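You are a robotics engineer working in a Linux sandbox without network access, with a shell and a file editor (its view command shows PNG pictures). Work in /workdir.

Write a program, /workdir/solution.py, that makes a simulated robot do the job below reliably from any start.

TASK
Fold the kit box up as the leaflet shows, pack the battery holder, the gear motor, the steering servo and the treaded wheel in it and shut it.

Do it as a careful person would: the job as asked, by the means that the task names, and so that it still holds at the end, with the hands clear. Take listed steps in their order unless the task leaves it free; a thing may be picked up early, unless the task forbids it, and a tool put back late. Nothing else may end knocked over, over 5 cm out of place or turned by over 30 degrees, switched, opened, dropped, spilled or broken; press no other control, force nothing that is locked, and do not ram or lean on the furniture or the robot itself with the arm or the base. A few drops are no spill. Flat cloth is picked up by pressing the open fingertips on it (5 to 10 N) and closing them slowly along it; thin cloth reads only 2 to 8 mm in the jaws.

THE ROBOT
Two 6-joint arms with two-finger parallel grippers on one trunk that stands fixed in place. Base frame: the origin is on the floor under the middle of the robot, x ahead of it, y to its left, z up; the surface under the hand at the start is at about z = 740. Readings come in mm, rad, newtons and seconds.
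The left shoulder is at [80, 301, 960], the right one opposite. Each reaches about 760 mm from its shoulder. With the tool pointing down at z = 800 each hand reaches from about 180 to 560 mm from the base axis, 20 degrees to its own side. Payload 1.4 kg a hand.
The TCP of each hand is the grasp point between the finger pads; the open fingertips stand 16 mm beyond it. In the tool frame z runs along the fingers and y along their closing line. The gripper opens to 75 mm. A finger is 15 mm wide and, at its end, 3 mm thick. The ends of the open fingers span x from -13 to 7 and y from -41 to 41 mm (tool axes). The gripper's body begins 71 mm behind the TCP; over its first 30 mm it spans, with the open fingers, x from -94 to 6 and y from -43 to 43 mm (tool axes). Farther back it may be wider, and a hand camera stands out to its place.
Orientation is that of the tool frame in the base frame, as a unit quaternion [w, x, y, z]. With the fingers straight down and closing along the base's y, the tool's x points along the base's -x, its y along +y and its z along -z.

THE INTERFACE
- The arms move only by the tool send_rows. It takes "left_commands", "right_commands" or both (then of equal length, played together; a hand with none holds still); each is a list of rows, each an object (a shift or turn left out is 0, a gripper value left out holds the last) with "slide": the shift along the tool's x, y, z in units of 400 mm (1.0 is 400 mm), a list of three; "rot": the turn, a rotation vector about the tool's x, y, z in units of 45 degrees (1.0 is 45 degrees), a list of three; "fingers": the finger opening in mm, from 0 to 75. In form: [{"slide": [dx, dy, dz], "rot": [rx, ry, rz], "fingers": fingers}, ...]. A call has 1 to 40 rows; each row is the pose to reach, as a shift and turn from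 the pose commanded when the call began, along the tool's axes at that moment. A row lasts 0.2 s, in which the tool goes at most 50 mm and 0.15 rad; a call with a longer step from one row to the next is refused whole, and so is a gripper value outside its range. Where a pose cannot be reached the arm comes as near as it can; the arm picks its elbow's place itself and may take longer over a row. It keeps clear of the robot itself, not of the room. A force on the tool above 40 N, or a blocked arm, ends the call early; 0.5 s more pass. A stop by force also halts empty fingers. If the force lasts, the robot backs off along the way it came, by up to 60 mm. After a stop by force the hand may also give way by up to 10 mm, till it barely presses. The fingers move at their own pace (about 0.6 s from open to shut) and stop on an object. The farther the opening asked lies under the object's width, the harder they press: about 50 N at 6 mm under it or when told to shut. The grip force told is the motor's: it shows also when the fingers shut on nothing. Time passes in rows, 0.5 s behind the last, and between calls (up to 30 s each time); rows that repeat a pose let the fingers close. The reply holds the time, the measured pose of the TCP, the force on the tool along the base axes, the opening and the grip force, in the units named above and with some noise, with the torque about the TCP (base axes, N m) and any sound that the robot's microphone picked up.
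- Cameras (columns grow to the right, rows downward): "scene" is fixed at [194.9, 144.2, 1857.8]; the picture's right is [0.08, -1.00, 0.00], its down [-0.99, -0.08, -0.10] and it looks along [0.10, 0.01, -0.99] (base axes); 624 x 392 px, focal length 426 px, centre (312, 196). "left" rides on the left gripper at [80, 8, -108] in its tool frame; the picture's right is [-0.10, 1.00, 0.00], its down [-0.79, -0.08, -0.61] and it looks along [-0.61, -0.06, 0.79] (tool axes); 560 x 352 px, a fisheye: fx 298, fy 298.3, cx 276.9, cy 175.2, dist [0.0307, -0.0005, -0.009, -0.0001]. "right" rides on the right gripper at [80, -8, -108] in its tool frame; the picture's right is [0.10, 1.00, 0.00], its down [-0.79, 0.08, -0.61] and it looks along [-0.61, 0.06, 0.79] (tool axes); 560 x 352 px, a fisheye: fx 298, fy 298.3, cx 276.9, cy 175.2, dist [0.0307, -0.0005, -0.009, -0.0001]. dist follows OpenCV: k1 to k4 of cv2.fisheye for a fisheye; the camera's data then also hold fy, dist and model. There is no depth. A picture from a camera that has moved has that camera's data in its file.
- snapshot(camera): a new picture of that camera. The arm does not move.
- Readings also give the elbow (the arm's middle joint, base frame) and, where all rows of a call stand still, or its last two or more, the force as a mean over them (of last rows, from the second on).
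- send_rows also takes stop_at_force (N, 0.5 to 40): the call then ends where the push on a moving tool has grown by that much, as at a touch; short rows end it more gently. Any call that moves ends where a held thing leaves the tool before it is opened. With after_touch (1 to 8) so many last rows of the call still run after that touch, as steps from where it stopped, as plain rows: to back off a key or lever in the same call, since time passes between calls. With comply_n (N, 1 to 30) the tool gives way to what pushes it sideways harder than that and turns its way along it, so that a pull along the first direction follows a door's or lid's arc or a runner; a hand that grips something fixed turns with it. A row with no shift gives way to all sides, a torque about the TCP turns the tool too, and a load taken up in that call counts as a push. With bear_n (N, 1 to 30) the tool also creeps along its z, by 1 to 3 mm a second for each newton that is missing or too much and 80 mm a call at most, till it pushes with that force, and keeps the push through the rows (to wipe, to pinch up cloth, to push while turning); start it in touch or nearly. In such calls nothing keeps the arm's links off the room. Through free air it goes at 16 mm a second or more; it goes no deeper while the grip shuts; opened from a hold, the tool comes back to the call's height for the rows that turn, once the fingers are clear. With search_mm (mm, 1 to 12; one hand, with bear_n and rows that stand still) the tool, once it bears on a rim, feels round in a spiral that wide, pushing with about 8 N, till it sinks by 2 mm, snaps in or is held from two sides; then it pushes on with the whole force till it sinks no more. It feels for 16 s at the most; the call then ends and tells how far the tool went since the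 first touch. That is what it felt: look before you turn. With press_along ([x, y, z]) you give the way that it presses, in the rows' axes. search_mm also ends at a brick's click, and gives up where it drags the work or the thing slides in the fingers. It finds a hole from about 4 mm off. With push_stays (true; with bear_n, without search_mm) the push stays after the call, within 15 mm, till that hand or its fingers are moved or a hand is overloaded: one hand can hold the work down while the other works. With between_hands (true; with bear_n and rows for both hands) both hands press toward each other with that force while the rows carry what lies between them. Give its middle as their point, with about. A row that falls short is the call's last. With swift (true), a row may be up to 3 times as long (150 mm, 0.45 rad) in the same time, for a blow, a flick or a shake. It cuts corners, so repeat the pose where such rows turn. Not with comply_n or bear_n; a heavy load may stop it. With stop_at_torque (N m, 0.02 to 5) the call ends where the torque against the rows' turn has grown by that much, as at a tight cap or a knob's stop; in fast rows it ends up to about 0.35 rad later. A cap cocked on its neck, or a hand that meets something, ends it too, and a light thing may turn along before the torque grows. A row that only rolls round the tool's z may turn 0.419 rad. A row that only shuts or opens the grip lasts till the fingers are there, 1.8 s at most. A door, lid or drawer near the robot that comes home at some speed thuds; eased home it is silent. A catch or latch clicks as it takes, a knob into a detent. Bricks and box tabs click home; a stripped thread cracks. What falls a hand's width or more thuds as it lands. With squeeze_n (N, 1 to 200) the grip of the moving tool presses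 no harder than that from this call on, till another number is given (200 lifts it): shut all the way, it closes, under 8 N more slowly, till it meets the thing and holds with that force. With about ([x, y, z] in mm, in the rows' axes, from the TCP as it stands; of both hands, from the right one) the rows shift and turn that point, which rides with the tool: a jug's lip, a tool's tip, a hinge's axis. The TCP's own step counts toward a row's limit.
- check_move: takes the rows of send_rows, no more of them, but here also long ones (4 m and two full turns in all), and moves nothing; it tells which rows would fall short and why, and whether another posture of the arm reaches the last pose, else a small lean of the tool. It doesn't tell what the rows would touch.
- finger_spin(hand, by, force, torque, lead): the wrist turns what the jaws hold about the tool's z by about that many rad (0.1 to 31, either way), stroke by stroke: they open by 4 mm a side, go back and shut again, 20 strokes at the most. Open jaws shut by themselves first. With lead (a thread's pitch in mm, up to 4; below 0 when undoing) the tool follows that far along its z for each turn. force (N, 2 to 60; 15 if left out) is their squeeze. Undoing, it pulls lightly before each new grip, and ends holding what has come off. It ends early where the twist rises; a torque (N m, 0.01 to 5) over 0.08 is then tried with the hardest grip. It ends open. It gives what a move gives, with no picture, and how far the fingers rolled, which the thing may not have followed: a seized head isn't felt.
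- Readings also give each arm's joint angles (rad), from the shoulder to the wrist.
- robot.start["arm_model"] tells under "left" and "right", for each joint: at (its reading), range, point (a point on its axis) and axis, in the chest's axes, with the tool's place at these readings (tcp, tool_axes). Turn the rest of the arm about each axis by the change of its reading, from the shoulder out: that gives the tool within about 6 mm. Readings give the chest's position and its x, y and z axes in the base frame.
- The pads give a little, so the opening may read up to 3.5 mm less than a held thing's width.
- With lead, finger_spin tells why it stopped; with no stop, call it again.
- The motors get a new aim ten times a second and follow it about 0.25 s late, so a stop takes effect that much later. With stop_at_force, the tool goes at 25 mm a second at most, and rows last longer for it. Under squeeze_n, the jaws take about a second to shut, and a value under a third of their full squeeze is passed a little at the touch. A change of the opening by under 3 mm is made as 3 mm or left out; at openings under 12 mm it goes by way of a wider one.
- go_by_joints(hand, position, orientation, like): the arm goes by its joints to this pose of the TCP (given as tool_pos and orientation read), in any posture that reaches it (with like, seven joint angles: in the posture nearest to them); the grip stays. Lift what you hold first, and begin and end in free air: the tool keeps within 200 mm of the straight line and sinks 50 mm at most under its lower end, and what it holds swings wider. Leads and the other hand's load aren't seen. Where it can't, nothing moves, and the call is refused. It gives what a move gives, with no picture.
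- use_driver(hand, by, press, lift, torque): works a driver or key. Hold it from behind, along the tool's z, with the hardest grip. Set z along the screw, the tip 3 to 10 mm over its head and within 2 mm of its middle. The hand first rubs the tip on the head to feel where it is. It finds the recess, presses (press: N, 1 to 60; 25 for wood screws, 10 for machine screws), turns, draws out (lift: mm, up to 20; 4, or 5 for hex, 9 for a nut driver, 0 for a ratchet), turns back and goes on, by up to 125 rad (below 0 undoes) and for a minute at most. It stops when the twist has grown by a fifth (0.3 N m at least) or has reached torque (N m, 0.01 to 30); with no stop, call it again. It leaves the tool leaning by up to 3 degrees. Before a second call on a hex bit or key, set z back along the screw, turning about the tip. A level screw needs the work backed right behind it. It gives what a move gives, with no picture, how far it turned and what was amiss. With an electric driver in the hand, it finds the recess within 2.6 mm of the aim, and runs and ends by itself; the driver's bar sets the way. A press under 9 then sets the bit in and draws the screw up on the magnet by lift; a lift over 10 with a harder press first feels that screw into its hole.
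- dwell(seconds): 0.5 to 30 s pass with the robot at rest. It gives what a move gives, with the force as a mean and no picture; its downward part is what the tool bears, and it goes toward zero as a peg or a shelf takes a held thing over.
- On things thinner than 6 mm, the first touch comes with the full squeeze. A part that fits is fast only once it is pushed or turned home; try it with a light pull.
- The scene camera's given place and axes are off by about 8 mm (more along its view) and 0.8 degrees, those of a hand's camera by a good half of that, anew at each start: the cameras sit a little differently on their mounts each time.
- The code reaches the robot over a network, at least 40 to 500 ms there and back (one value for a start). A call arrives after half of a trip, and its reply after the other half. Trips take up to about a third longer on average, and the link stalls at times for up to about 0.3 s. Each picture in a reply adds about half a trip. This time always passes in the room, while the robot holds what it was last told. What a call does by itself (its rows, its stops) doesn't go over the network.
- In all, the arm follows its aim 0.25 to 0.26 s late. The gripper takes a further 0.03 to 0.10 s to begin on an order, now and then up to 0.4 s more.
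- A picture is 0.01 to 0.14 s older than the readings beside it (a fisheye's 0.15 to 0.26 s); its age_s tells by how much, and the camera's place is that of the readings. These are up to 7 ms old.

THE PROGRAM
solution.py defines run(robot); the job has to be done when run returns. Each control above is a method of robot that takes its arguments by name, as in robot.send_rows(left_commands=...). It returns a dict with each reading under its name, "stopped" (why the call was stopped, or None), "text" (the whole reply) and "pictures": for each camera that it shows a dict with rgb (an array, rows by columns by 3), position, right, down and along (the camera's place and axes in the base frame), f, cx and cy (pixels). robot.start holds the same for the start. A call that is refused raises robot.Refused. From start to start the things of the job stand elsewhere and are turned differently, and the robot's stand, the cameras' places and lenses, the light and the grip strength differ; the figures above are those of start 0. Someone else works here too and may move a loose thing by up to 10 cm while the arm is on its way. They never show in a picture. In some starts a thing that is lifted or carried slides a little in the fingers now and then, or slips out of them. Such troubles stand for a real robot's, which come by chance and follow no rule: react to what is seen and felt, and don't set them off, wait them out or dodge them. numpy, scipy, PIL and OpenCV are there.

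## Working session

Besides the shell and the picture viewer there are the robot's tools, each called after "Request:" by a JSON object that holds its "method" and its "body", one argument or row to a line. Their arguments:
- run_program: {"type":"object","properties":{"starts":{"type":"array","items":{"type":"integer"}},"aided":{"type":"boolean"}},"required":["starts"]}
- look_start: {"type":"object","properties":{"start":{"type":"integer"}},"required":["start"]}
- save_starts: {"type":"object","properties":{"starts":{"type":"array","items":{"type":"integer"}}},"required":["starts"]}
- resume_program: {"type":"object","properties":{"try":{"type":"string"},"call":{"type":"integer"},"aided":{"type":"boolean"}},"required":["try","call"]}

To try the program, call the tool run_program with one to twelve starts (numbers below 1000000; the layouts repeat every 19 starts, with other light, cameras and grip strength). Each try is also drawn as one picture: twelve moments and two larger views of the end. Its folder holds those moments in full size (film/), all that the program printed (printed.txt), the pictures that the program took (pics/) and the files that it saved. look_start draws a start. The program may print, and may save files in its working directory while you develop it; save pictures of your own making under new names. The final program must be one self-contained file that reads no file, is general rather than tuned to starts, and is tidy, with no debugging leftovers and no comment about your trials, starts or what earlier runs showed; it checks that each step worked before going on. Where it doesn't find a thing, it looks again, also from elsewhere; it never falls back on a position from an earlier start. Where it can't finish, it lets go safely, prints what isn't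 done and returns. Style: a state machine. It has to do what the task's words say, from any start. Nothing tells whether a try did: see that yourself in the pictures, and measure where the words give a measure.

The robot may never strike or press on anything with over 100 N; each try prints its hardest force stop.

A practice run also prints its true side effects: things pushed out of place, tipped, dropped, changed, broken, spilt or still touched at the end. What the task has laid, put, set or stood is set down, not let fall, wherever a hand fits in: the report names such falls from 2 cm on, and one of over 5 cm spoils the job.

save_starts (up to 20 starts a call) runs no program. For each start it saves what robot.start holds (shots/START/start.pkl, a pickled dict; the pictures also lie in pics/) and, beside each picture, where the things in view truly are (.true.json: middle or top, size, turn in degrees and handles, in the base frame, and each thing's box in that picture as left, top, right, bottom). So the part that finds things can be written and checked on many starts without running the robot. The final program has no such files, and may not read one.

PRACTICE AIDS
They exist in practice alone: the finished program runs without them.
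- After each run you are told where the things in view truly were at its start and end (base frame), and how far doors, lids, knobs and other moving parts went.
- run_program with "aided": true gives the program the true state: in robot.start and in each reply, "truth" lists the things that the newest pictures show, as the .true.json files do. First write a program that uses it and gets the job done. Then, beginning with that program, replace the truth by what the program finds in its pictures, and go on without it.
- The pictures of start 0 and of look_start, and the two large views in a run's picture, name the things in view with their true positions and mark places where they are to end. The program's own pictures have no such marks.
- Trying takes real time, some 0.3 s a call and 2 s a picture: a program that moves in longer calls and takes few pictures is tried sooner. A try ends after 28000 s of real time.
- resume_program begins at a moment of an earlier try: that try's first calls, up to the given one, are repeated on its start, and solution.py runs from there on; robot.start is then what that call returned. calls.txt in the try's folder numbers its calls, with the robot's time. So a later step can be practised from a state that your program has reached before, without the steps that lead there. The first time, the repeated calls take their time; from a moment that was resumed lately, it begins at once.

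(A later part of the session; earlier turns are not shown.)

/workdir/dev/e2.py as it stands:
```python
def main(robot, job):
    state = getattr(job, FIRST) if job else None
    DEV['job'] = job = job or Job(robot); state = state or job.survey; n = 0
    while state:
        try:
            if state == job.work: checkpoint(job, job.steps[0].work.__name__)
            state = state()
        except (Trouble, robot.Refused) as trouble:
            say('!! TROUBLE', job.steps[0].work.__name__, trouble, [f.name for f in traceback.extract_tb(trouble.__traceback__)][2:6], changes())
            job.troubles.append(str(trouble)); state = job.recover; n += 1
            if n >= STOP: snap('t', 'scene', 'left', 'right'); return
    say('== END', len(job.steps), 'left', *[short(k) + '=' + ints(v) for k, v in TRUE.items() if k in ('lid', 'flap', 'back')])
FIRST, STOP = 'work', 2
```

```bash
cd /workdir && wc -l src/*.py && cat b.sh && cat src/70_run.py
```

```text
   88 src/10_geom.py
  123 src/20_model.py
  187 src/30_vision.py
  157 src/35_table.py
  449 src/40_arm.py
   73 src/44_survey.py
   52 src/45_place.py
  183 src/46_parts.py
   84 src/47_plan.py
  236 src/50_fold.py
  118 src/60_lid.py
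  167 src/70_run.py
 1917 total
# b.sh [run cp]: dev build
cd /workdir; cat src/*.py dev/log.py dev/e2.py > solution.py
if [ -n "$1" ]; then echo "RESUME = '$(cat runs/$1*/cp_$(printf %03d $2).txt)'" >> solution.py; else echo "RESUME = None" >> solution.py; fi


# ---------------------------------------------------------------- the steps of the job

def fold_sides(rig):
    park(rig.rear)
    for name, at, out, tilt in ('side-', (-86.5, -50), -X, 36), ('side+', (86.5, -20), X, 40):
        crease_in_stages(rig, rig.fore, Crease(rig.box, name, at, out, 47.5, 90), 83, 6, tilt)


def fold_ears(rig, names, held_at, press, first):
    box = rig.box
    for name in names:
        if box.angles[name] < 70:
            if not rig.rear.last.load.any():
                hold_down(rig.rear, held_at, LEANING, press)
            turn_ear(rig, rig.fore, name, first)
    lift_off(rig.rear)
    inspect(rig, PANELS[names[0]][1][1] / 3 - 20, *({name: 15} for name in names))
    rig.check(all(box.angles[name] > 70 for name in names), 'an ear does not stay in')


def fold_front_ears(rig):
    crease_in_stages(rig, rig.fore, Crease(rig.box, 'inner', (-25, -136.6), -Y, 44, 0), 15, 2)
    fold_ears(rig, FRONT_EARS, (0, 150), 25, 12)


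def fold_front(rig):
    box = rig.box

    def held_at(y, *works):
        hold_down(rig.rear, (0, y), LEANING, 23, -4 * Y)
        for work in works:
            work(rig, rig.fore)
        lift_off(rig.rear)

    park(rig.fore)
    if box.angles['front'] < 22:
        held_at(25, lift_front)
    if box.angles['top'] + box.angles['inner'] < 48:
        held_at(235, crease_top)
    if box.angles['front'] < 80 or 'click' not in rig.heard:
        rig.heard = ''
        held_at(30, roll_front, seat_tabs)
    inspect(rig, -45, {'front': 50, 'top': 50, 'inner': 55})
    rig.check(box.angles['front'] > 80, 'the front wall does not stay up')


def fold_back_ears(rig):
    fold_ears(rig, BACK_EARS, (0, 265), 22, 20)


def fold_wings(rig):
    park(rig.fore)
    crease_in_stages(rig, rig.rear, Crease(rig.box, 'flap', (20, 282.5), Y, 38.7, 0), 47, 3, 38, (110, 110))
    for name, at, out in ('wing+', (82.5, 220), X), ('wing-', (-82.5, 220), -X):
        crease_in_stages(rig, rig.rear, Crease(rig.box, name, at, out, 38.7, -90), 88, 5, 38, (178, 178))


def fold_back(rig):
    if rig.box.angles['back'] < 10:
        lift_lid(rig, rig.rear)
    else:
        hold_floor(rig.fore)
    raise_back(rig, rig.rear)
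    lift_off(rig.fore)
    inspect(rig, -10, {'back': 15})
    rig.check(rig.box.angles['back'] > 28, 'the back wall does not stay up')


def pack(rig):
    look_inside(rig)
    for kind in KINDS:
        pack_part(rig, kind)


def is_shut(box):
    return box.angles['back'] + box.angles['lid'] > 174


def shut(rig):
    if not is_shut(rig.box):
        lower_lid(rig)
        tuck_flap(rig)
        press_lid(rig)
    inspect(rig, -130, {'back': 84, 'lid': 67, 'flap': 55}, {'back': 60, 'lid': 50, 'flap': 55})
    rig.check(is_shut(rig.box), 'the lid does not stay shut')


# Places of the box (x, y, yaw) that suit the two arms best, for work on its front half and on its lid.
FOR_FRONT, FOR_LID = (386, -170, 3), (392, -90, 3)
Step = namedtuple('Step', 'title work station creases')
STEPS = [Step('folding the sides up', fold_sides, FOR_FRONT, SIDES),
         Step('folding the front ears in', fold_front_ears, FOR_FRONT, FRONT_EARS),
         Step('rolling the front wall over the ears', fold_front, FOR_FRONT, ('front', 'top', 'inner')),
         Step('folding the back ears in', fold_back_ears, FOR_FRONT, BACK_EARS),
         Step('creasing the wings and the flap', fold_wings, FOR_LID, (*WINGS, 'flap')),
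         Step('folding the back wall up', fold_back, FOR_LID, ('back', 'lid', 'flap')),
         Step('packing the parts', pack, None, ()),
         Step('shutting the lid', shut, FOR_LID, ('back', 'lid'))]
MOST_TROUBLES = 6      # in one step


def let_go(rig):
    """Takes the load off both hands, sets down what they carry, opens them and lifts them clear."""
    for arm in rig.arms:
        arm.rows, arm.point = [], FINGERTIPS
    for arm in rig.fore, rig.rear:
        with suppress(Trouble):
            arm.to().go()
            if arm.carrying and arm.opening > 10:
                arm.to(vec(*arm.aim[:2], 6), step=12).go()
        arm.rows, arm.carrying = [], False
        with suppress(Trouble):
            arm.wait(2, fingers=min(OPEN, arm.opening + 16)).go(FULL_SQUEEZE)
            for height in range(int(arm.aim[2]) + 20, 110, 20):
                arm.to(vec(*arm.aim[:2], height)).go()
        arm.rows = []


class Job:
    """The state machine. Each state does its part and returns the next; any trouble leads to recover."""

    def __init__(self, robot):
        self.rig, self.steps, self.troubles = Rig(robot), list(STEPS), []

    def survey(self):
        box, unsure = self.rig.box, self.steps[0].creases if self.troubles else ()
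        box.expect({name: box.angles[name] for name in unsure}, 12)
        guesses = [{name: angle} for name in unsure for angle in (10, 35, 60, 88)]
        survey(self.rig, [0, 0, 15, -15][len(self.troubles) % 4], guesses)
        return self.position

    def position(self):
        if self.steps[0].station and self.rig.box.angles['back'] < 8:
            bring_to_station(self.rig, self.steps)
        return self.work

    def work(self):
        self.steps[0].work(self.rig)
        self.steps, self.troubles = self.steps[1:], []
        return self.position if self.steps else self.finish

    def recover(self):
        let_go(self.rig)
        return self.survey if len(self.troubles) <= MOST_TROUBLES else self.finish

    def finish(self):
        for arm in self.rig.arms:
            with suppress(Trouble):
                park(arm)
        if self.steps:
            print('Not done: %s. Last trouble: %s.' % (', '.join(step.title for step in self.steps), self.troubles[-1]))
        else:
            print('The box is folded, packed and shut.')


def run(robot):
    job = Job(robot)
    state = job.survey
    while state:
        try:
            state = state()
        except (Trouble, robot.Refused) as trouble:
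            print('Trouble while %s: %s.' % (job.steps[0].title, trouble))
            job.troubles.append(str(trouble))
            state = job.recover
```

```bash
cd /workdir && cat src/40_arm.py
```

```text
# ---------------------------------------------------------------- moving

JOINTS = [0, 1, 3, 4, 5, 6]
STIFFNESS = vec(80, 80, 80, 10, 10, 10) * 1000      # N mm per rad
FRICTION_LAG = np.radians([.25, .6, .4, .3, .4, .3])
USUAL_POSTURE = vec(.6, .8, 1.6, .75, 1.57, 0)
FINGERTIPS = vec(1, 0, 16)
OPEN, FULL_SQUEEZE = 75, 200
# Balls round the hand (x, y, z, radius in the tool frame); the first four ride on the fingers.
HAND_BALLS = np.array([[1, 2, 10, 6], [1, -2, 10, 6], [-10, 6, -42, 19], [-10, -6, -42, 19],
                       [-70, 30, -80, 22], [-70, -30, -80, 22], [-10, 28, -90, 22], [-10, -28, -90, 22],
                       [95, 0, -112, 22], [37, 0, -111, 12], [-46, 0, -132, 35.]])
BALL_SPREAD = np.outer([.5, -.5, .5, -.5] + [0] * 7, Y)
RADII = np.r_[HAND_BALLS[:, 3], 48, 59, 35, 35]     # with the wrist and the forearm
PLATE_FRONT, PLATE_HEIGHT = 170, 810                # the plate that both arms stand on

Row = namedtuple('Row', 'aim lag command load fingers')


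class Chain:
    """Kinematics of one arm."""

    def __init__(self, model, chest):
        self.home, self.limits = np.array(model['at'])[JOINTS], np.array(model['range'])[JOINTS]
        self.points, axes = np.array(model['point'])[JOINTS] + chest, np.array(model['axis'])[JOINTS]
        self.axes = axes / norm(axes)[:, None]
        self.tcp, self.tool = np.array(model['tcp']) + chest, nearest_rotation(model['tool_axes'])

    def forward(self, q):
        """Place and axes of the tool, then a point and the axis of each joint."""
        R, t, points, axes = np.eye(3), np.zeros(3), [], []
        for point, axis, angle in zip(self.points, self.axes, np.degrees(q - self.home)):
            points.append(R @ point + t)
            axes.append(R @ axis)
            Q = rot(axis * angle)
            t, R = t + R @ (point - Q @ point), R @ Q
        return R @ self.tcp + t, R @ self.tool, np.array(points), np.array(axes)

    def jacobian(self, q, point=None):
        p, _, points, axes = self.forward(q)
        return np.vstack([np.cross(axes, (p if point is None else point) - points).T, axes.T])

    def margin(self, q):
        return min((q - self.limits[:, 0]).min(), (self.limits[:, 1] - q).min())

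    def inverse(self, p, R, q):
        scale = np.repeat([1 / 200, 1], 3)
        for _ in range(40):
            p1, R1, points, axes = self.forward(q)
            miss = np.r_[p - p1, np.radians(unrot(R @ R1.T))] * scale
            if miss @ miss < 1e-8:
                return q
            J = np.vstack([np.cross(axes, p1 - points).T, axes.T]) * scale[:, None]
            dq = np.linalg.solve(J.T @ J + 1e-4 * np.eye(6), J.T @ miss)
            q = q + dq * min(1, .4 / np.abs(dq).max())
        raise NoWay('a pose is out of reach')


class Arm:
    """Plans rows for one soft arm. They lead the aim by the joints' friction and by the load that is wanted."""
    carrying = False

    def __init__(self, rig, name, start):
        self.rig, self.box, self.name = rig, rig.box, name
        self.chain = Chain(start['arm_model'][name], np.array(start['chest position']))
        self.side = np.sign(self.chain.points[0, 1])
        self.assume(np.zeros(9))
        self.read(start)
        self.commanded = self.reading
        self.sent = Row(self.q, np.zeros(6), self.q, np.zeros(6), OPEN)
        self.rows = []
        self.sag, self.friction = np.zeros(6), FRICTION_LAG
        self.point, self.squeeze = FINGERTIPS, FULL_SQUEEZE
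        view, (p, R) = View(start['pictures'][name]), self.reading
        self.mount = R.T @ (view.p - p), R.T @ view.R
        self.mount_fits = []

    def assume(self, errors):
        """Sets the hidden errors: an offset for each joint (degrees) and the tool's shift in the usual posture."""
        self.errors, self.joint_error, self.twist = errors, np.radians(errors[:6]), np.eye(3)
        self.shift = errors[6:] - self.chain.jacobian(USUAL_POSTURE)[:3] @ self.joint_error

    def read(self, reply):
        w, x, y, z = reply[self.name + '_orientation']
        self.reading = np.array(reply[self.name + '_tool_pos']), Rotation.from_quat([x, y, z, w]).as_matrix()
        self.q = self.chain.inverse(*self.reading, np.array(reply[self.name + '_joint angles'])[JOINTS])
        self.opening = reply[self.name + '_opening']

    def halt(self, q, command):
        """Drops the queue and takes the arm to stand at these joint readings with no load wanted."""
        self.q, self.rows, self.sent = q, [], Row(q, np.zeros(6), command, np.zeros(6), self.sent.fingers)

    @property
    def other(self):
        return next(arm for arm in self.rig.arms if arm is not self)

    @property
    def last(self):
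        return self.rows[-1] if self.rows else self.sent

    def world_pose(self, q):
        """Where the tool truly is at these joint readings."""
        p, R = self.chain.forward(q + self.joint_error)[:2]
        return p + self.shift, self.twist @ R

    def pose(self, q=None):
        """The working point and the tool's axes in the box frame, as measured or at the given joint readings."""
        p, R = self.world_pose(self.q if q is None else q)
        turn = self.box.axes.T @ R * [1, self.box.mirror, 1]
        return self.box.from_world(p) + turn @ self.point, turn

    @property
    def tip(self):
        return self.pose()[0]

    @property
    def aim(self):
        return self.pose(self.last.aim)[0]

    def solve(self, tip, turn, near=None):
        """Joint readings that bring the working point to a pose in the box frame."""
        p = self.box.to_world(tip - turn @ self.point) - self.shift
        R = self.twist.T @ self.box.axes @ turn * [1, self.box.mirror, 1]
        if near is None:
            bearing = np.arctan2(*(p - self.chain.points[0])[1::-1])
            roll = (bearing - np.arctan2(-R[1, 0], -R[0, 0]) + np.pi) % (2 * np.pi) - np.pi
            near = np.r_[bearing * self.chain.axes[0, 2], USUAL_POSTURE[1:5], roll * self.chain.axes[0, 2]]
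        q = self.chain.inverse(p, R, near + self.joint_error) - self.joint_error
        if self.chain.margin(q) < .02 + .025 * self.rig.caution:
            raise NoWay('a pose is beyond the joints of the %s arm' % self.name)
        return q

    def reaches(self, tip, turn, fingers=0):
        """Whether the arm has room to spare at this pose, so that it can also push there."""
        try:
            q = self.solve(tip, turn)
        except NoWay:
            return False
        return (self.chain.margin(q) > .08 and q[2] > .3
                and self.off_plate(self.balls(q, fingers)) > 15 and self.room(q, fingers) > 8)

    @staticmethod
    def off_plate(balls):
        return (norm(np.maximum([balls[:, 0] - PLATE_FRONT, abs(balls[:, 2] - PLATE_HEIGHT) - 20], 0).T) - RADII).min()

    def balls(self, q, fingers=0):
        p, R, joints, _ = self.chain.forward(q)
        forearm = [joints[3] + (joints[2] - joints[3]) * share for share in (0, .25, .5)]
        return np.vstack([p + (HAND_BALLS[:, :3] + BALL_SPREAD * fingers) @ R.T, joints[4], *forearm])

    def true_balls(self, q, fingers=0):
        return self.balls(q + self.joint_error, fingers) + self.shift

    def room(self, q, fingers):
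        return (self.rig.table.room(self.true_balls(q, fingers)) - RADII).min()

    def clearance(self, row):
        """Room between this arm and the rest of the robot, as aimed and as commanded, or the things round the table."""
        gaps, other = [self.room(row.aim, row.fingers) - 4 * self.rig.caution], self.other.last
        for q, other_q in (row.aim, other.aim), (row.command, other.command):
            mine, theirs = self.balls(q, row.fingers), self.other.balls(other_q, other.fingers)
            gaps += [(norm(mine[:, None] - theirs) - RADII[:, None] - RADII).min(), self.off_plate(mine)]
        return min(gaps)

    def add(self, aim, load, fingers):
        """Queues the command that should bring the joints to these readings under this load."""
        last = self.last
        p, R = self.chain.forward(aim)[:2]
        lag = np.clip(last.lag + (aim - last.aim) * 4 / FRICTION_LAG, -1, 1)
        give = load @ self.chain.jacobian(aim, p + R @ (self.point * [1, self.box.mirror, 1])) / STIFFNESS
        command = np.clip(aim + lag * self.friction + self.sag + give, *(self.chain.limits + [.01, -.01]).T)
        row = Row(aim, lag, command, load, fingers)
        room = self.clearance(row)
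        if room < 2 * self.rig.caution - 2 and room < self.clearance(last):
            raise NoWay('the %s arm would meet something' % self.name)
        if self.rig.caution and np.degrees(aim[2]) < (35 if norm(load[:3]) > 14 else 15) + 5 * self.rig.caution:
            raise NoWay('the %s arm would be stretched too far' % self.name)
        self.rows += self.bridge(last.command, row)

    def bridge(self, command, row):
        """As many rows as it takes to get from a command to a row."""
        (p0, R0), (p1, R1) = self.chain.forward(command)[:2], self.chain.forward(row.command)[:2]
        count = int(max(norm(p1 - p0) / 45, norm(unrot(R1 @ R0.T)) / 7.7)) + 1
        return [row._replace(command=command + (row.command - command) * (i + 1) / count) for i in range(count)]

    def to(self, tip=None, turn=None, push=NOTHING, torque=NOTHING, fingers=None, step=30):
        """Queues a straight move, during which the load on the working point changes to the one given."""
        first = self.last
        tip0, turn0 = self.pose(first.aim)
        shift = NOTHING if tip is None else tip - tip0
        swing = NOTHING if turn is None else unrot(turn @ turn0.T)
        load = np.r_[self.box.axes @ push, self.box.axes @ torque * self.box.mirror] - first.load
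        spread = 0 if fingers is None else fingers - first.fingers
        count = max(norm(shift) / step, norm(shift) / 42 + norm(swing) / 6.3 + norm(load / [4, 4, 8, 1e3, 1e3, 1e3]))
        count = max(1, int(np.ceil(count - 1e-3)))
        for share in np.arange(1, count + 1) / count:
            aim = self.solve(tip0 + shift * share, rot(swing * share) @ turn0, self.last.aim)
            self.add(aim, first.load + load * share, first.fingers + spread * share)
        return self

    def by(self, shift, **how):
        return self.to(self.aim + shift, **how)

    def touch_down(self, height):
        """Queues a gentle landing from this height, which also finds a surface that lies a little lower."""
        return self.by(-height * UP, step=4).to(push=-1.5 * UP).to(push=-3 * UP).to(push=-5 * UP).wait(1)

    def wait(self, rows, fingers=None):
        self.rows += [self.last if fingers is None else self.last._replace(fingers=fingers)] * rows
        return self

    def encode(self, rows):
        (p0, R0), poses = self.commanded, [self.chain.forward(row.command)[:2] for row in rows]
        return [dict(slide=(R0.T @ (p - p0) / 400).tolist(), rot=(unrot(R0.T @ R) / 45).tolist(),
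                     fingers=float(np.clip(row.fingers, 0, OPEN))) for row, (p, R) in zip(rows, poses)]

    def go(self, squeeze=None):
        self.squeeze = squeeze or self.squeeze
        self.rig.play()
        return self

    def sweep(self, goal, fingers):
        """Queues a move by the joints, which has to keep the hand and its load clear of the table and the box."""
        start, card = self.last.aim, self.box.rim
        for share in steps(0, 1, min(1, 32 / (norm(self.balls(goal) - self.balls(start)).max() + 1))):
            q = start + (goal - start) * share
            balls = self.true_balls(q, fingers)
            gaps = [norm(balls[:, None] - card).min(1) - RADII, balls[:, 2] - RADII - self.box.origin[2] - 20]
            if self.carrying:
                gaps.append(balls[:2, 2].mean() - 9 - card[norm((card - balls[:2].mean(0))[:, :2]) < 48, 2])
            if np.concatenate(gaps).min() < 12:
                raise NoWay('the %s hand would brush the box' % self.name)
            self.add(q, np.zeros(6), fingers)

    def over(self, tip, turn, height):
        """A place at a height over another, drawn in toward the shoulder as far as the arm's reach demands."""
        inward, rise = (self.box.from_world(self.chain.points[0]) - tip) * [1, 1, 0], max(0, height - tip[2])
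        for slope in 0, .25, .5, .9:
            with suppress(NoWay):
                self.solve(place := tip + (UP + inward / norm(inward) * slope) * rise, turn)
                return place
        raise NoWay('the %s hand cannot rise there' % self.name)

    def travel(self, tip, turn, fingers=None, above=70):
        """Queues the way to a pose: up, across and down, as low as is free."""
        fingers = self.last.fingers if fingers is None else fingers
        start, kept = self.pose(self.last.aim), list(self.rows)
        for height in range(above, 280, 35):
            try:
                if start[0][2] < height:
                    self.to(self.over(*start, height))
                self.sweep(self.solve(self.over(tip, turn, height), turn), fingers)
                return self.to(tip)
            except NoWay as why:
                DEV.setdefault('whys', []).append((height, str(why)))
                self.rows = list(kept)
        raise NoWay('the %s arm finds no way to a pose' % self.name)

    def anchor(self):
        """Takes the fingers to be at their aim: under load the joint readings drift though the fingertips stay."""
        (p, R), (p1, R1) = self.world_pose(self.q), self.world_pose(self.sent.aim)
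        self.shift, self.twist = self.shift + p1 - p, R1 @ R.T @ self.twist
        self.sent = self.sent._replace(aim=self.q)

    def follow(self, way, marks, size, within=5., tries=3):
        """Follows way(value) = (place, axes, push, opening); at each mark it mends the push till the hand is there."""
        extra = NOTHING
        for first, mark in zip(marks, marks[1:]):
            for values in [steps(first, mark, size)] + [[mark]] * (tries - 1):
                for tip, turn, push, fingers in map(way, values):
                    self.to(tip, turn, push + extra, fingers=fingers)
                self.go()
                p, R = self.chain.forward(self.q)[:2]
                J = self.box.axes.T @ self.chain.jacobian(self.q, p + R @ self.point)[:3]
                extra = extra + 1.3 * np.linalg.solve(J / STIFFNESS @ J.T + 2 * np.eye(3), self.aim - self.tip)
                extra = np.clip(extra, -8, 8)
                if norm(self.aim - self.tip) < within:
                    break
            if norm(self.aim - self.tip) > within + 10:
                raise Trouble('the %s hand is held up' % self.name)
        return self

    def arrive(self):
        """Plays the queue, which ends in free air, and learns from the miss how the joints sag and stick."""
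        if self.rows:
            self.wait(1).go()
            miss = np.clip(self.sent.aim - self.q, -.01, .01) * (abs(self.sent.lag) > .9)
            self.sag, self.friction = self.sag + miss * .25, np.maximum(self.friction + miss * self.sent.lag * .25, 0)
        return self

    def settle(self, within=1.8):
        """Arrives, and goes again while the hand is off to one side."""
        for _ in range(3):
            goal = self.arrive().sent
            if norm((self.tip - self.aim)[:2]) < within:
                break
            self.sent = goal._replace(aim=self.q)
            self.add(goal.aim, goal.load, goal.fingers)
        return self


class HandView(View):
    """A new picture from a hand, with both arms masked."""

    def __init__(self, arm):
        arm.arrive().assume(arm.errors)
        super().__init__(arm.rig.robot.snapshot(camera=arm.name)['pictures'][arm.name])
        self.arm, self.q, (self.p, self.R), other = arm, arm.q, arm.mount, arm.other
        if arm.opening > OPEN - 2 and len(arm.mount_fits) < 9:
            fix = fit_mount(self, OPEN)
            arm.mount_fits += [] if fix is None else [fix]
        for body in hand_bodies(arm.opening):
            self.from_tool(NOTHING, np.eye(3)).hide(body)
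        self.in_world()
        p, R = other.world_pose(other.q)
        for body in hand_bodies(other.opening):
            self.hide(p + body @ R.T, 8)
        for centre, radius in zip(other.balls(other.q)[8:], RADII[8:]):
            self.hide(centre + np.vstack([np.eye(3), -np.eye(3)]) * radius * 1.3, 8)

    @property
    def mount(self):
        fix = np.median(self.arm.mount_fits or [np.zeros(6)], 0)
        return self.arm.mount[0] + fix[:3], rot(fix[3:]) @ self.arm.mount[1]

    def from_tool(self, p, R):
        self.p, self.R = p + R @ self.mount[0], R @ self.mount[1]
        return self

    def in_world(self):
        return self.from_tool(*self.arm.world_pose(self.q))

    def in_box(self):
        box, (p, R) = self.arm.box, self.arm.world_pose(self.q)
        return self.from_tool(box.from_world(p), box.axes.T @ R)

    def vote(self, likeness):
        """A likeness between 0 and 1 for each pixel, as a vote between -1 and 1 for each cell of the table."""
        return sample((2 * likeness - 1) * (1 - self.hidden), self.in_world().project(GRID))


class Rig:
    """The robot with its cameras. A Kalman filter tracks the box's place and the hidden errors of both arms."""
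    heard, caution = '', 0

    def __init__(self, robot):
        self.robot, self.box, self.table = robot, Box(), Table(np.ones(GRID.shape[:2]))
        self.parts, self.free = {}, np.zeros(GRID.shape[:2], 'u1')
        self.arms = [Arm(self, name, robot.start) for name in ('left', 'right')]
        self.spread = np.diag(np.r_[15, 15, 1.5, 2, [.7, 1, 1.5, 3, 1.5, 1.5, 6, 6, 4] * 2] ** 2.)

    @property
    def rear(self):
        """The arm on the lid's side."""
        return self.arms[self.box.mirror < 0]

    @property
    def fore(self):
        return self.rear.other

    def play(self):
        """Sends the queued rows of both arms together."""
        while any(arm.rows for arm in self.arms):
            count = min(40, max(len(arm.rows) for arm in self.arms))
            batch = {arm: (arm.rows + [arm.last] * count)[:count] for arm in self.arms if arm.rows}
            reply = self.robot.send_rows(squeeze_n=min(arm.squeeze for arm in batch),
                                         **{arm.name + '_commands': arm.encode(rows) for arm, rows in batch.items()})
            self.heard += reply['text']
            for arm, rows in batch.items():
                arm.rows, arm.sent = arm.rows[count:], rows[-1]
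                arm.commanded = arm.chain.forward(arm.sent.command)[:2]
            for arm in self.arms:
                arm.read(reply)
                if reply['stopped'] or arm.name + ' hand out of reach' in reply['text']:
                    arm.commanded = arm.reading
            if 'left the tool' in (reply['stopped'] or '') and not any(arm.carrying for arm in self.arms):
                # Card that gives way in the fingers reads like a thing that was lost, so the move is taken up again.
                done = np.clip(int(re.search(r'row (\d+)', reply['text'] + ' row 40')[1]), 1, count) - 1
                for arm in self.arms:
                    rows = batch.get(arm, [arm.sent] * count)[done:]
                    arm.rows = arm.bridge(arm.q, rows[0]) + rows[1:] + arm.rows
            elif reply['stopped'] or 'out of reach' in reply['text']:
                for arm in self.arms:
                    arm.halt(arm.q, arm.chain.inverse(*arm.commanded, arm.q))
                raise Trouble('a move was cut short')

    def check(self, holds, failure):
        if not holds:
            raise Trouble(failure)

    def stirred(self, shift=6., turn=2.):
        """Notes that the box may have been pushed by about this much."""
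        self.spread[[0, 1, 3], [0, 1, 3]] += vec(shift, shift, turn) ** 2

    def sensitivity(self, view):
        """How the pose of a view's hand in the box frame depends on the filter's state."""
        box, arm = self.box, view.arm
        H, first, J = np.zeros((6, 22)), 4 + 9 * self.arms.index(arm), arm.chain.jacobian(view.q)
        H[:3, :3] = -np.eye(3)
        H[:, 3] = -np.r_[np.radians(np.cross(UP, arm.world_pose(view.q)[0] - box.origin)), UP]
        H[:, first:first + 6] = np.vstack([np.radians(J - arm.chain.jacobian(USUAL_POSTURE))[:3], J[3:]])
        H[:3, first + 6:first + 9] = np.eye(3)
        return block_diag(box.axes, box.axes * box.mirror).T @ H

    def prior(self, view):
        H = self.sensitivity(view)
        return H @ self.spread @ H.T + np.diag(np.repeat([2., .6], 3) ** 2)

    def fit(self, view, place, reach, guess):
        """The fit that begins with the box at this place and with the crease angles of this guess."""
        box, tool = self.box, view.arm.world_pose(view.q)[0]
        pivot = box.from_world(tool)
        move = np.r_[box.moved(place).from_world(tool) - pivot, UP * (box.yaw - place[2]) * box.mirror]
        return fit_box(view.in_box(), {**box.angles, **guess}, box.doubt, pivot, self.prior(view), reach, move)

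    def best_fit(self, view, place, guesses):
        """A guess has to fit clearly better than what is expected."""
        fits = [(self.fit(view, place, reach, guess), 12 * bool(guess)) for reach, guess in product((8, 32), ({}, *guesses))]
        return min(fits, key=lambda pair: pair[0].cost + pair[1])[0]

    def learn(self, view, *guesses):
        """Measures the box in a view, also if it has been moved. Guesses are other crease angles that it may have."""
        box, arm, spread = self.box, view.arm, self.spread.copy()
        fit = self.best_fit(view, box.place, guesses)
        card = view.vote(view.card) * (self.table.maps[0] > 0)
        place = search_box(box, card, view.p, box.yaw + np.arange(-45, 46, 5))
        self.stirred(norm((place - box.place)[:2]), abs(place[2] - box.yaw))
        moved = self.best_fit(view, place, guesses)
        if moved.cost < fit.cost - 25 and moved.agreeing > fit.agreeing:
            fit = moved
        else:
            self.spread = spread
        self.seen = view, fit
        if fit.share < .5 or fit.agreeing < 25:
            raise Trouble('the box does not look as it should')
        box.angles, box.doubt, prior = fit.angles, fit.doubt, self.prior(view)
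        gain = self.spread @ self.sensitivity(view).T @ np.linalg.inv(prior)
        change, self.spread = gain @ fit.move, self.spread - gain @ (prior - fit.spread) @ gain.T
        box.origin, box.yaw = box.origin + change[:3], box.yaw + change[3]
        for each, errors in zip(self.arms, change[4:].reshape(2, 9)):
            each.assume(each.errors + errors)
        (p, R), seen = arm.world_pose(view.q), box.axes @ fit.R @ view.mount[1].T
        arm.shift, arm.twist = arm.shift + box.to_world(fit.p) - seen @ view.mount[0] - p, seen @ R.T
        return view

    def look(self, arm, *guesses):
        return self.learn(HandView(arm), *guesses)
```

```bash
cd /workdir && cat src/46_parts.py
```

```text
# ---------------------------------------------------------------- carrying the parts

PADS = vec(-2, 0, 9)
GENTLE_SQUEEZE = 30
# Skew is the hand's turn from the part's long axis; the hand leans outward by tilt.
Grip = namedtuple('Grip', 'arm skew tilt')


def top_of(kind, part):
    top = np.array(list(product(np.linspace(-.5, .5, 9), np.linspace(-.5, .5, 7), [1])))
    top = top[norm(top[:, :2]) < .51] if kind.length == kind.width else top
    return top * [kind.length, kind.width, 18] @ rot(UP * part.yaw).T + part.at


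def other_things(rig, kind):
    """Points on raised card and on the other parts."""
    rim = rig.box.rim
    tops = [top_of(other, rig.parts[other.name]) for other in KINDS if other is not kind and other.name in rig.parts]
    return np.vstack([rim[rim[:, 2] > TABLE_HEIGHT + 10], *tops])


def span(kind, skew):
    """How far the fingers have to open to pass round a part."""
    off = abs(wrap(skew, 90)) * (kind.length > kind.width)
    return (kind.width if abs(wrap(skew, 180)) < 45 else kind.length) / cosd(off) + 25 * sind(off)


def gripping(grip, part):
    """The hand's pose when it holds a part."""
    return grip.arm.box.pose_from_world(part.at + UP * (10 + 6 * sind(grip.tilt)),
                                        rot(UP * (part.yaw + grip.skew)) @ rot(Y * -grip.tilt) @ DOWN)


def has_room(grip, part, opening, things, margin):
    """Whether the arm reaches a part with this grip and the hand keeps clear of other things there."""
    arm, (tip, turn) = grip.arm, gripping(grip, part)
    arm.point = PADS
    x, y, z = ((arm.box.from_world(things) - tip) @ turn + PADS - FINGERTIPS).T
    if np.any((-110 < z) & (z < margin) & (abs(y) < opening / 2 + 3 - .28 * z + margin)
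              & (np.maximum(1.16 * z - 5, -95) - margin < x) & (x < 6 + margin)):
        return False
    if not all(arm.reaches(at, turn, opening) for at in (tip, tip + 65 * UP, tip + 35 * UP - 50 * turn[:, 2])):
        return False
    balls = arm.true_balls(arm.solve(tip, turn))[4:]
    return min(np.minimum(norm(balls[:, None] - things).min(1) - 4, balls[:, 2] - TABLE_HEIGHT) - RADII[4:]) > 4


def grips(rig, kind, part, square):
    """The ways to take a part, the best first. Only a square grip tells well how the part will lie in the hand."""
    things, is_round = other_things(rig, kind), kind.length == kind.width
    options = []
    for arm, skew, tilt in product(rig.arms, range(0, 360, 15), (12, 22, 32) if square else (0, 12, 22, 32, 40, 45)):
        outward = (part.at - arm.chain.points[0])[:2]
        roll = abs(wrap(part.yaw + skew - atand(*outward[::-1])))
        off = abs(wrap(skew, 180)) * (not is_round)
        if roll < 110 and norm(outward) < 510 + 4.2 * tilt and off in ((0,) if square else (0, 15, 30, 90)):
            options.append((1.5 * off + tilt + roll / 5 + norm(outward) / 10, Grip(arm, skew, tilt)))
    for _, grip in sorted(options, key=lambda option: option[0]):
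        if has_room(grip, part, min(OPEN, span(kind, grip.skew) + 24), things, 3):
            yield grip


def still_there(rig, kind, grip):
    """Measures a part from close by. Tells whether it lies about where the grip was planned for."""
    planned = rig.parts[kind.name]
    part = find_part(Colours(HandView(grip.arm)), kind, planned.at, 160, rig.box.origin[2])
    rig.check(part, 'the %s is not where it was' % kind.name)
    turned = wrap(part.yaw - planned.yaw, 180) * (kind.length > kind.width)
    part = rig.parts[kind.name] = part._replace(yaw=planned.yaw + turned)
    say('   part', kind.name, ints(part.at[:2]), 'moved', ints(part.at - planned.at), ints(turned), ints(part.score * 100), grip.arm.name, grip[1:])
    tip, turn = gripping(grip, part)
    return norm(part.at - planned.at) < 20 and abs(turned) < 15 and all(grip.arm.reaches(tip + UP * z, turn) for z in (0, 45))


def pick_up(rig, kind, grip):
    """Closes in on a part and takes it. Tells whether this grip still suited."""
    arm = grip.arm
    park(arm.other)
    arm.point = PADS
    tip, turn = gripping(grip, rig.parts[kind.name])
    arm.travel(tip + 35 * UP - 50 * turn[:, 2], turn, fingers=OPEN)
    for _ in range(2):
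        if not still_there(rig, kind, grip):
            return False
        tip, turn = gripping(grip, rig.parts[kind.name])
        arm.to(tip + 26 * UP, turn, fingers=min(OPEN, span(kind, grip.skew) + 24)).settle()
    arm.to(tip, step=9).wait(1).go()
    rig.check(norm(arm.tip - tip) < 9, 'the fingers do not get round the %s' % kind.name)
    arm.wait(2, fingers=0).go(GENTLE_SQUEEZE)
    rig.check(kind.width - 9 < arm.opening < span(kind, grip.skew) + 10, 'the %s is not held well' % kind.name)
    arm.carrying = True
    return True


def put_down(rig, kind, grip, goal):
    arm, (tip, turn), held = grip.arm, gripping(grip, goal), grip.arm.opening
    into_box = is_packed(rig, goal)
    arm.travel(tip + (58 if into_box else 20) * UP, turn, above=77 if into_box else 42).settle()
    rig.check(arm.opening > min(held, kind.width) - 9, 'the %s has slipped out' % kind.name)
    arm.to(tip + 10 * UP, step=16).to(tip, push=-2 * UP, step=5).wait(1).to().go()
    arm.carrying = False
    rig.parts[kind.name] = goal
    arm.wait(2, fingers=arm.opening + (8 if into_box else 24)).go(FULL_SQUEEZE)
    arm.by(15 * UP, step=8).by(50 * UP).go()


def move_part(rig, kind, goals, square=False):
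    """Carries a part to the first of the goals that some grip allows; tells whether there was one."""
    for _ in range(4):
        things = other_things(rig, kind)
        ways = ((grip, goal) for grip in grips(rig, kind, rig.parts[kind.name], square) for goal in goals(grip)
                if has_room(grip, goal, span(kind, grip.skew) + 8, things, 0))
        grip, goal = next(ways, (None, None))
        if grip is None:
            return False
        if pick_up(rig, kind, grip):
            put_down(rig, kind, grip, goal)
            return True
    raise Trouble('the %s does not stay where it is' % kind.name)


def distance_to(area, points):
    return sample(cv2.distanceTransform(1 - area, cv2.DIST_L2, 5) * CELL, cells(points)).ravel()


def lay_aside(rig, kind, area, suits=lambda grip: True):
    """Moves a part to the nearest free spot within easy reach that lies outside an area of the table."""
    spots, part = GRID[::5, ::5].reshape(-1, 3), rig.parts[kind.name]
    spots = spots[(distance_to(area, spots) > 60) & (rig.table.support(spots) > 60)]
    spots = spots[norm((spots[:, None] - other_things(rig, kind))[..., :2]).min(1) > 65]

    def goals(grip):
        outward = (spots - grip.arm.chain.points[0])[:, :2]
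        cost = norm(spots - part.at) + 3 * np.maximum([abs(norm(outward) - 345) - 105, abs(spots[:, 1]) - 400], 0).sum(0)
        for i in np.argsort(cost)[:30]:
            goal = Sighting(vec(*spots[i, :2], part.at[2]), atand(*outward[i, ::-1]) - grip.skew, 0)
            if any(suits(square) for square in grips(rig, kind, goal, True)):
                yield goal

    if not move_part(rig, kind, goals):
        raise NoWay('the %s cannot be moved to a better place' % kind.name)


def is_packed(rig, part):
    return part is not None and all(abs(rig.box.from_world(part.at))[:2] < [62, 56])


def slots(rig, kind, grip):
    """The free corners of the box; a long and a short part share each of its two rows."""
    box = rig.box
    packed = [(other, box.from_world(part.at)) for other in KINDS
              if other is not kind and is_packed(rig, part := rig.parts.get(other.name))]
    first = 1 if grip.arm is rig.rear else -1
    for row, end in product((first, -first), (1, -1)):
        if not any(at[1] * row > 0 and (at[0] * end > 0 or (other.length > 60) == (kind.length > 60)) for other, at in packed):
            at = vec(end * (66 - kind.length / 2), row * (52 - kind.width / 2), 3)
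            yield Sighting(box.to_world(at), atand(*box.axes[1::-1, 0]) - grip.skew, 0)


def look_inside(rig):
    """Notes where the parts in the box lie, and returns their names."""
    colours = Colours(inspect(rig, -10).in_world())
    inside = {kind.name: part for kind in KINDS if (part := find_part(colours, kind, rig.box.origin, 110, rig.box.origin[2] + 3))}
    say('   inside', *[n.split()[1] + ' ' + ints([*rig.box.from_world(p.at)[:2], p.score * 100]) for n, p in inside.items()])
    rig.parts.update(inside)
    return list(inside)


def pack_part(rig, kind):
    def packable(grip):
        return any(has_room(grip, slot, kind.width + 8, other_things(rig, kind), 0) for slot in slots(rig, kind, grip))

    for _ in range(3):
        rig.check(kind.name in rig.parts, 'the %s is not to be seen' % kind.name)
        if is_packed(rig, rig.parts[kind.name]):
            return
        if move_part(rig, kind, lambda grip: slots(rig, kind, grip), square=True):
            rig.check(kind.name in look_inside(rig), 'the %s does not show in the box' % kind.name)
        else:
            lay_aside(rig, kind, rig.box.footprint, packable)
    rig.check(is_packed(rig, rig.parts.get(kind.name)), 'the %s is not in the box' % kind.name)
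```

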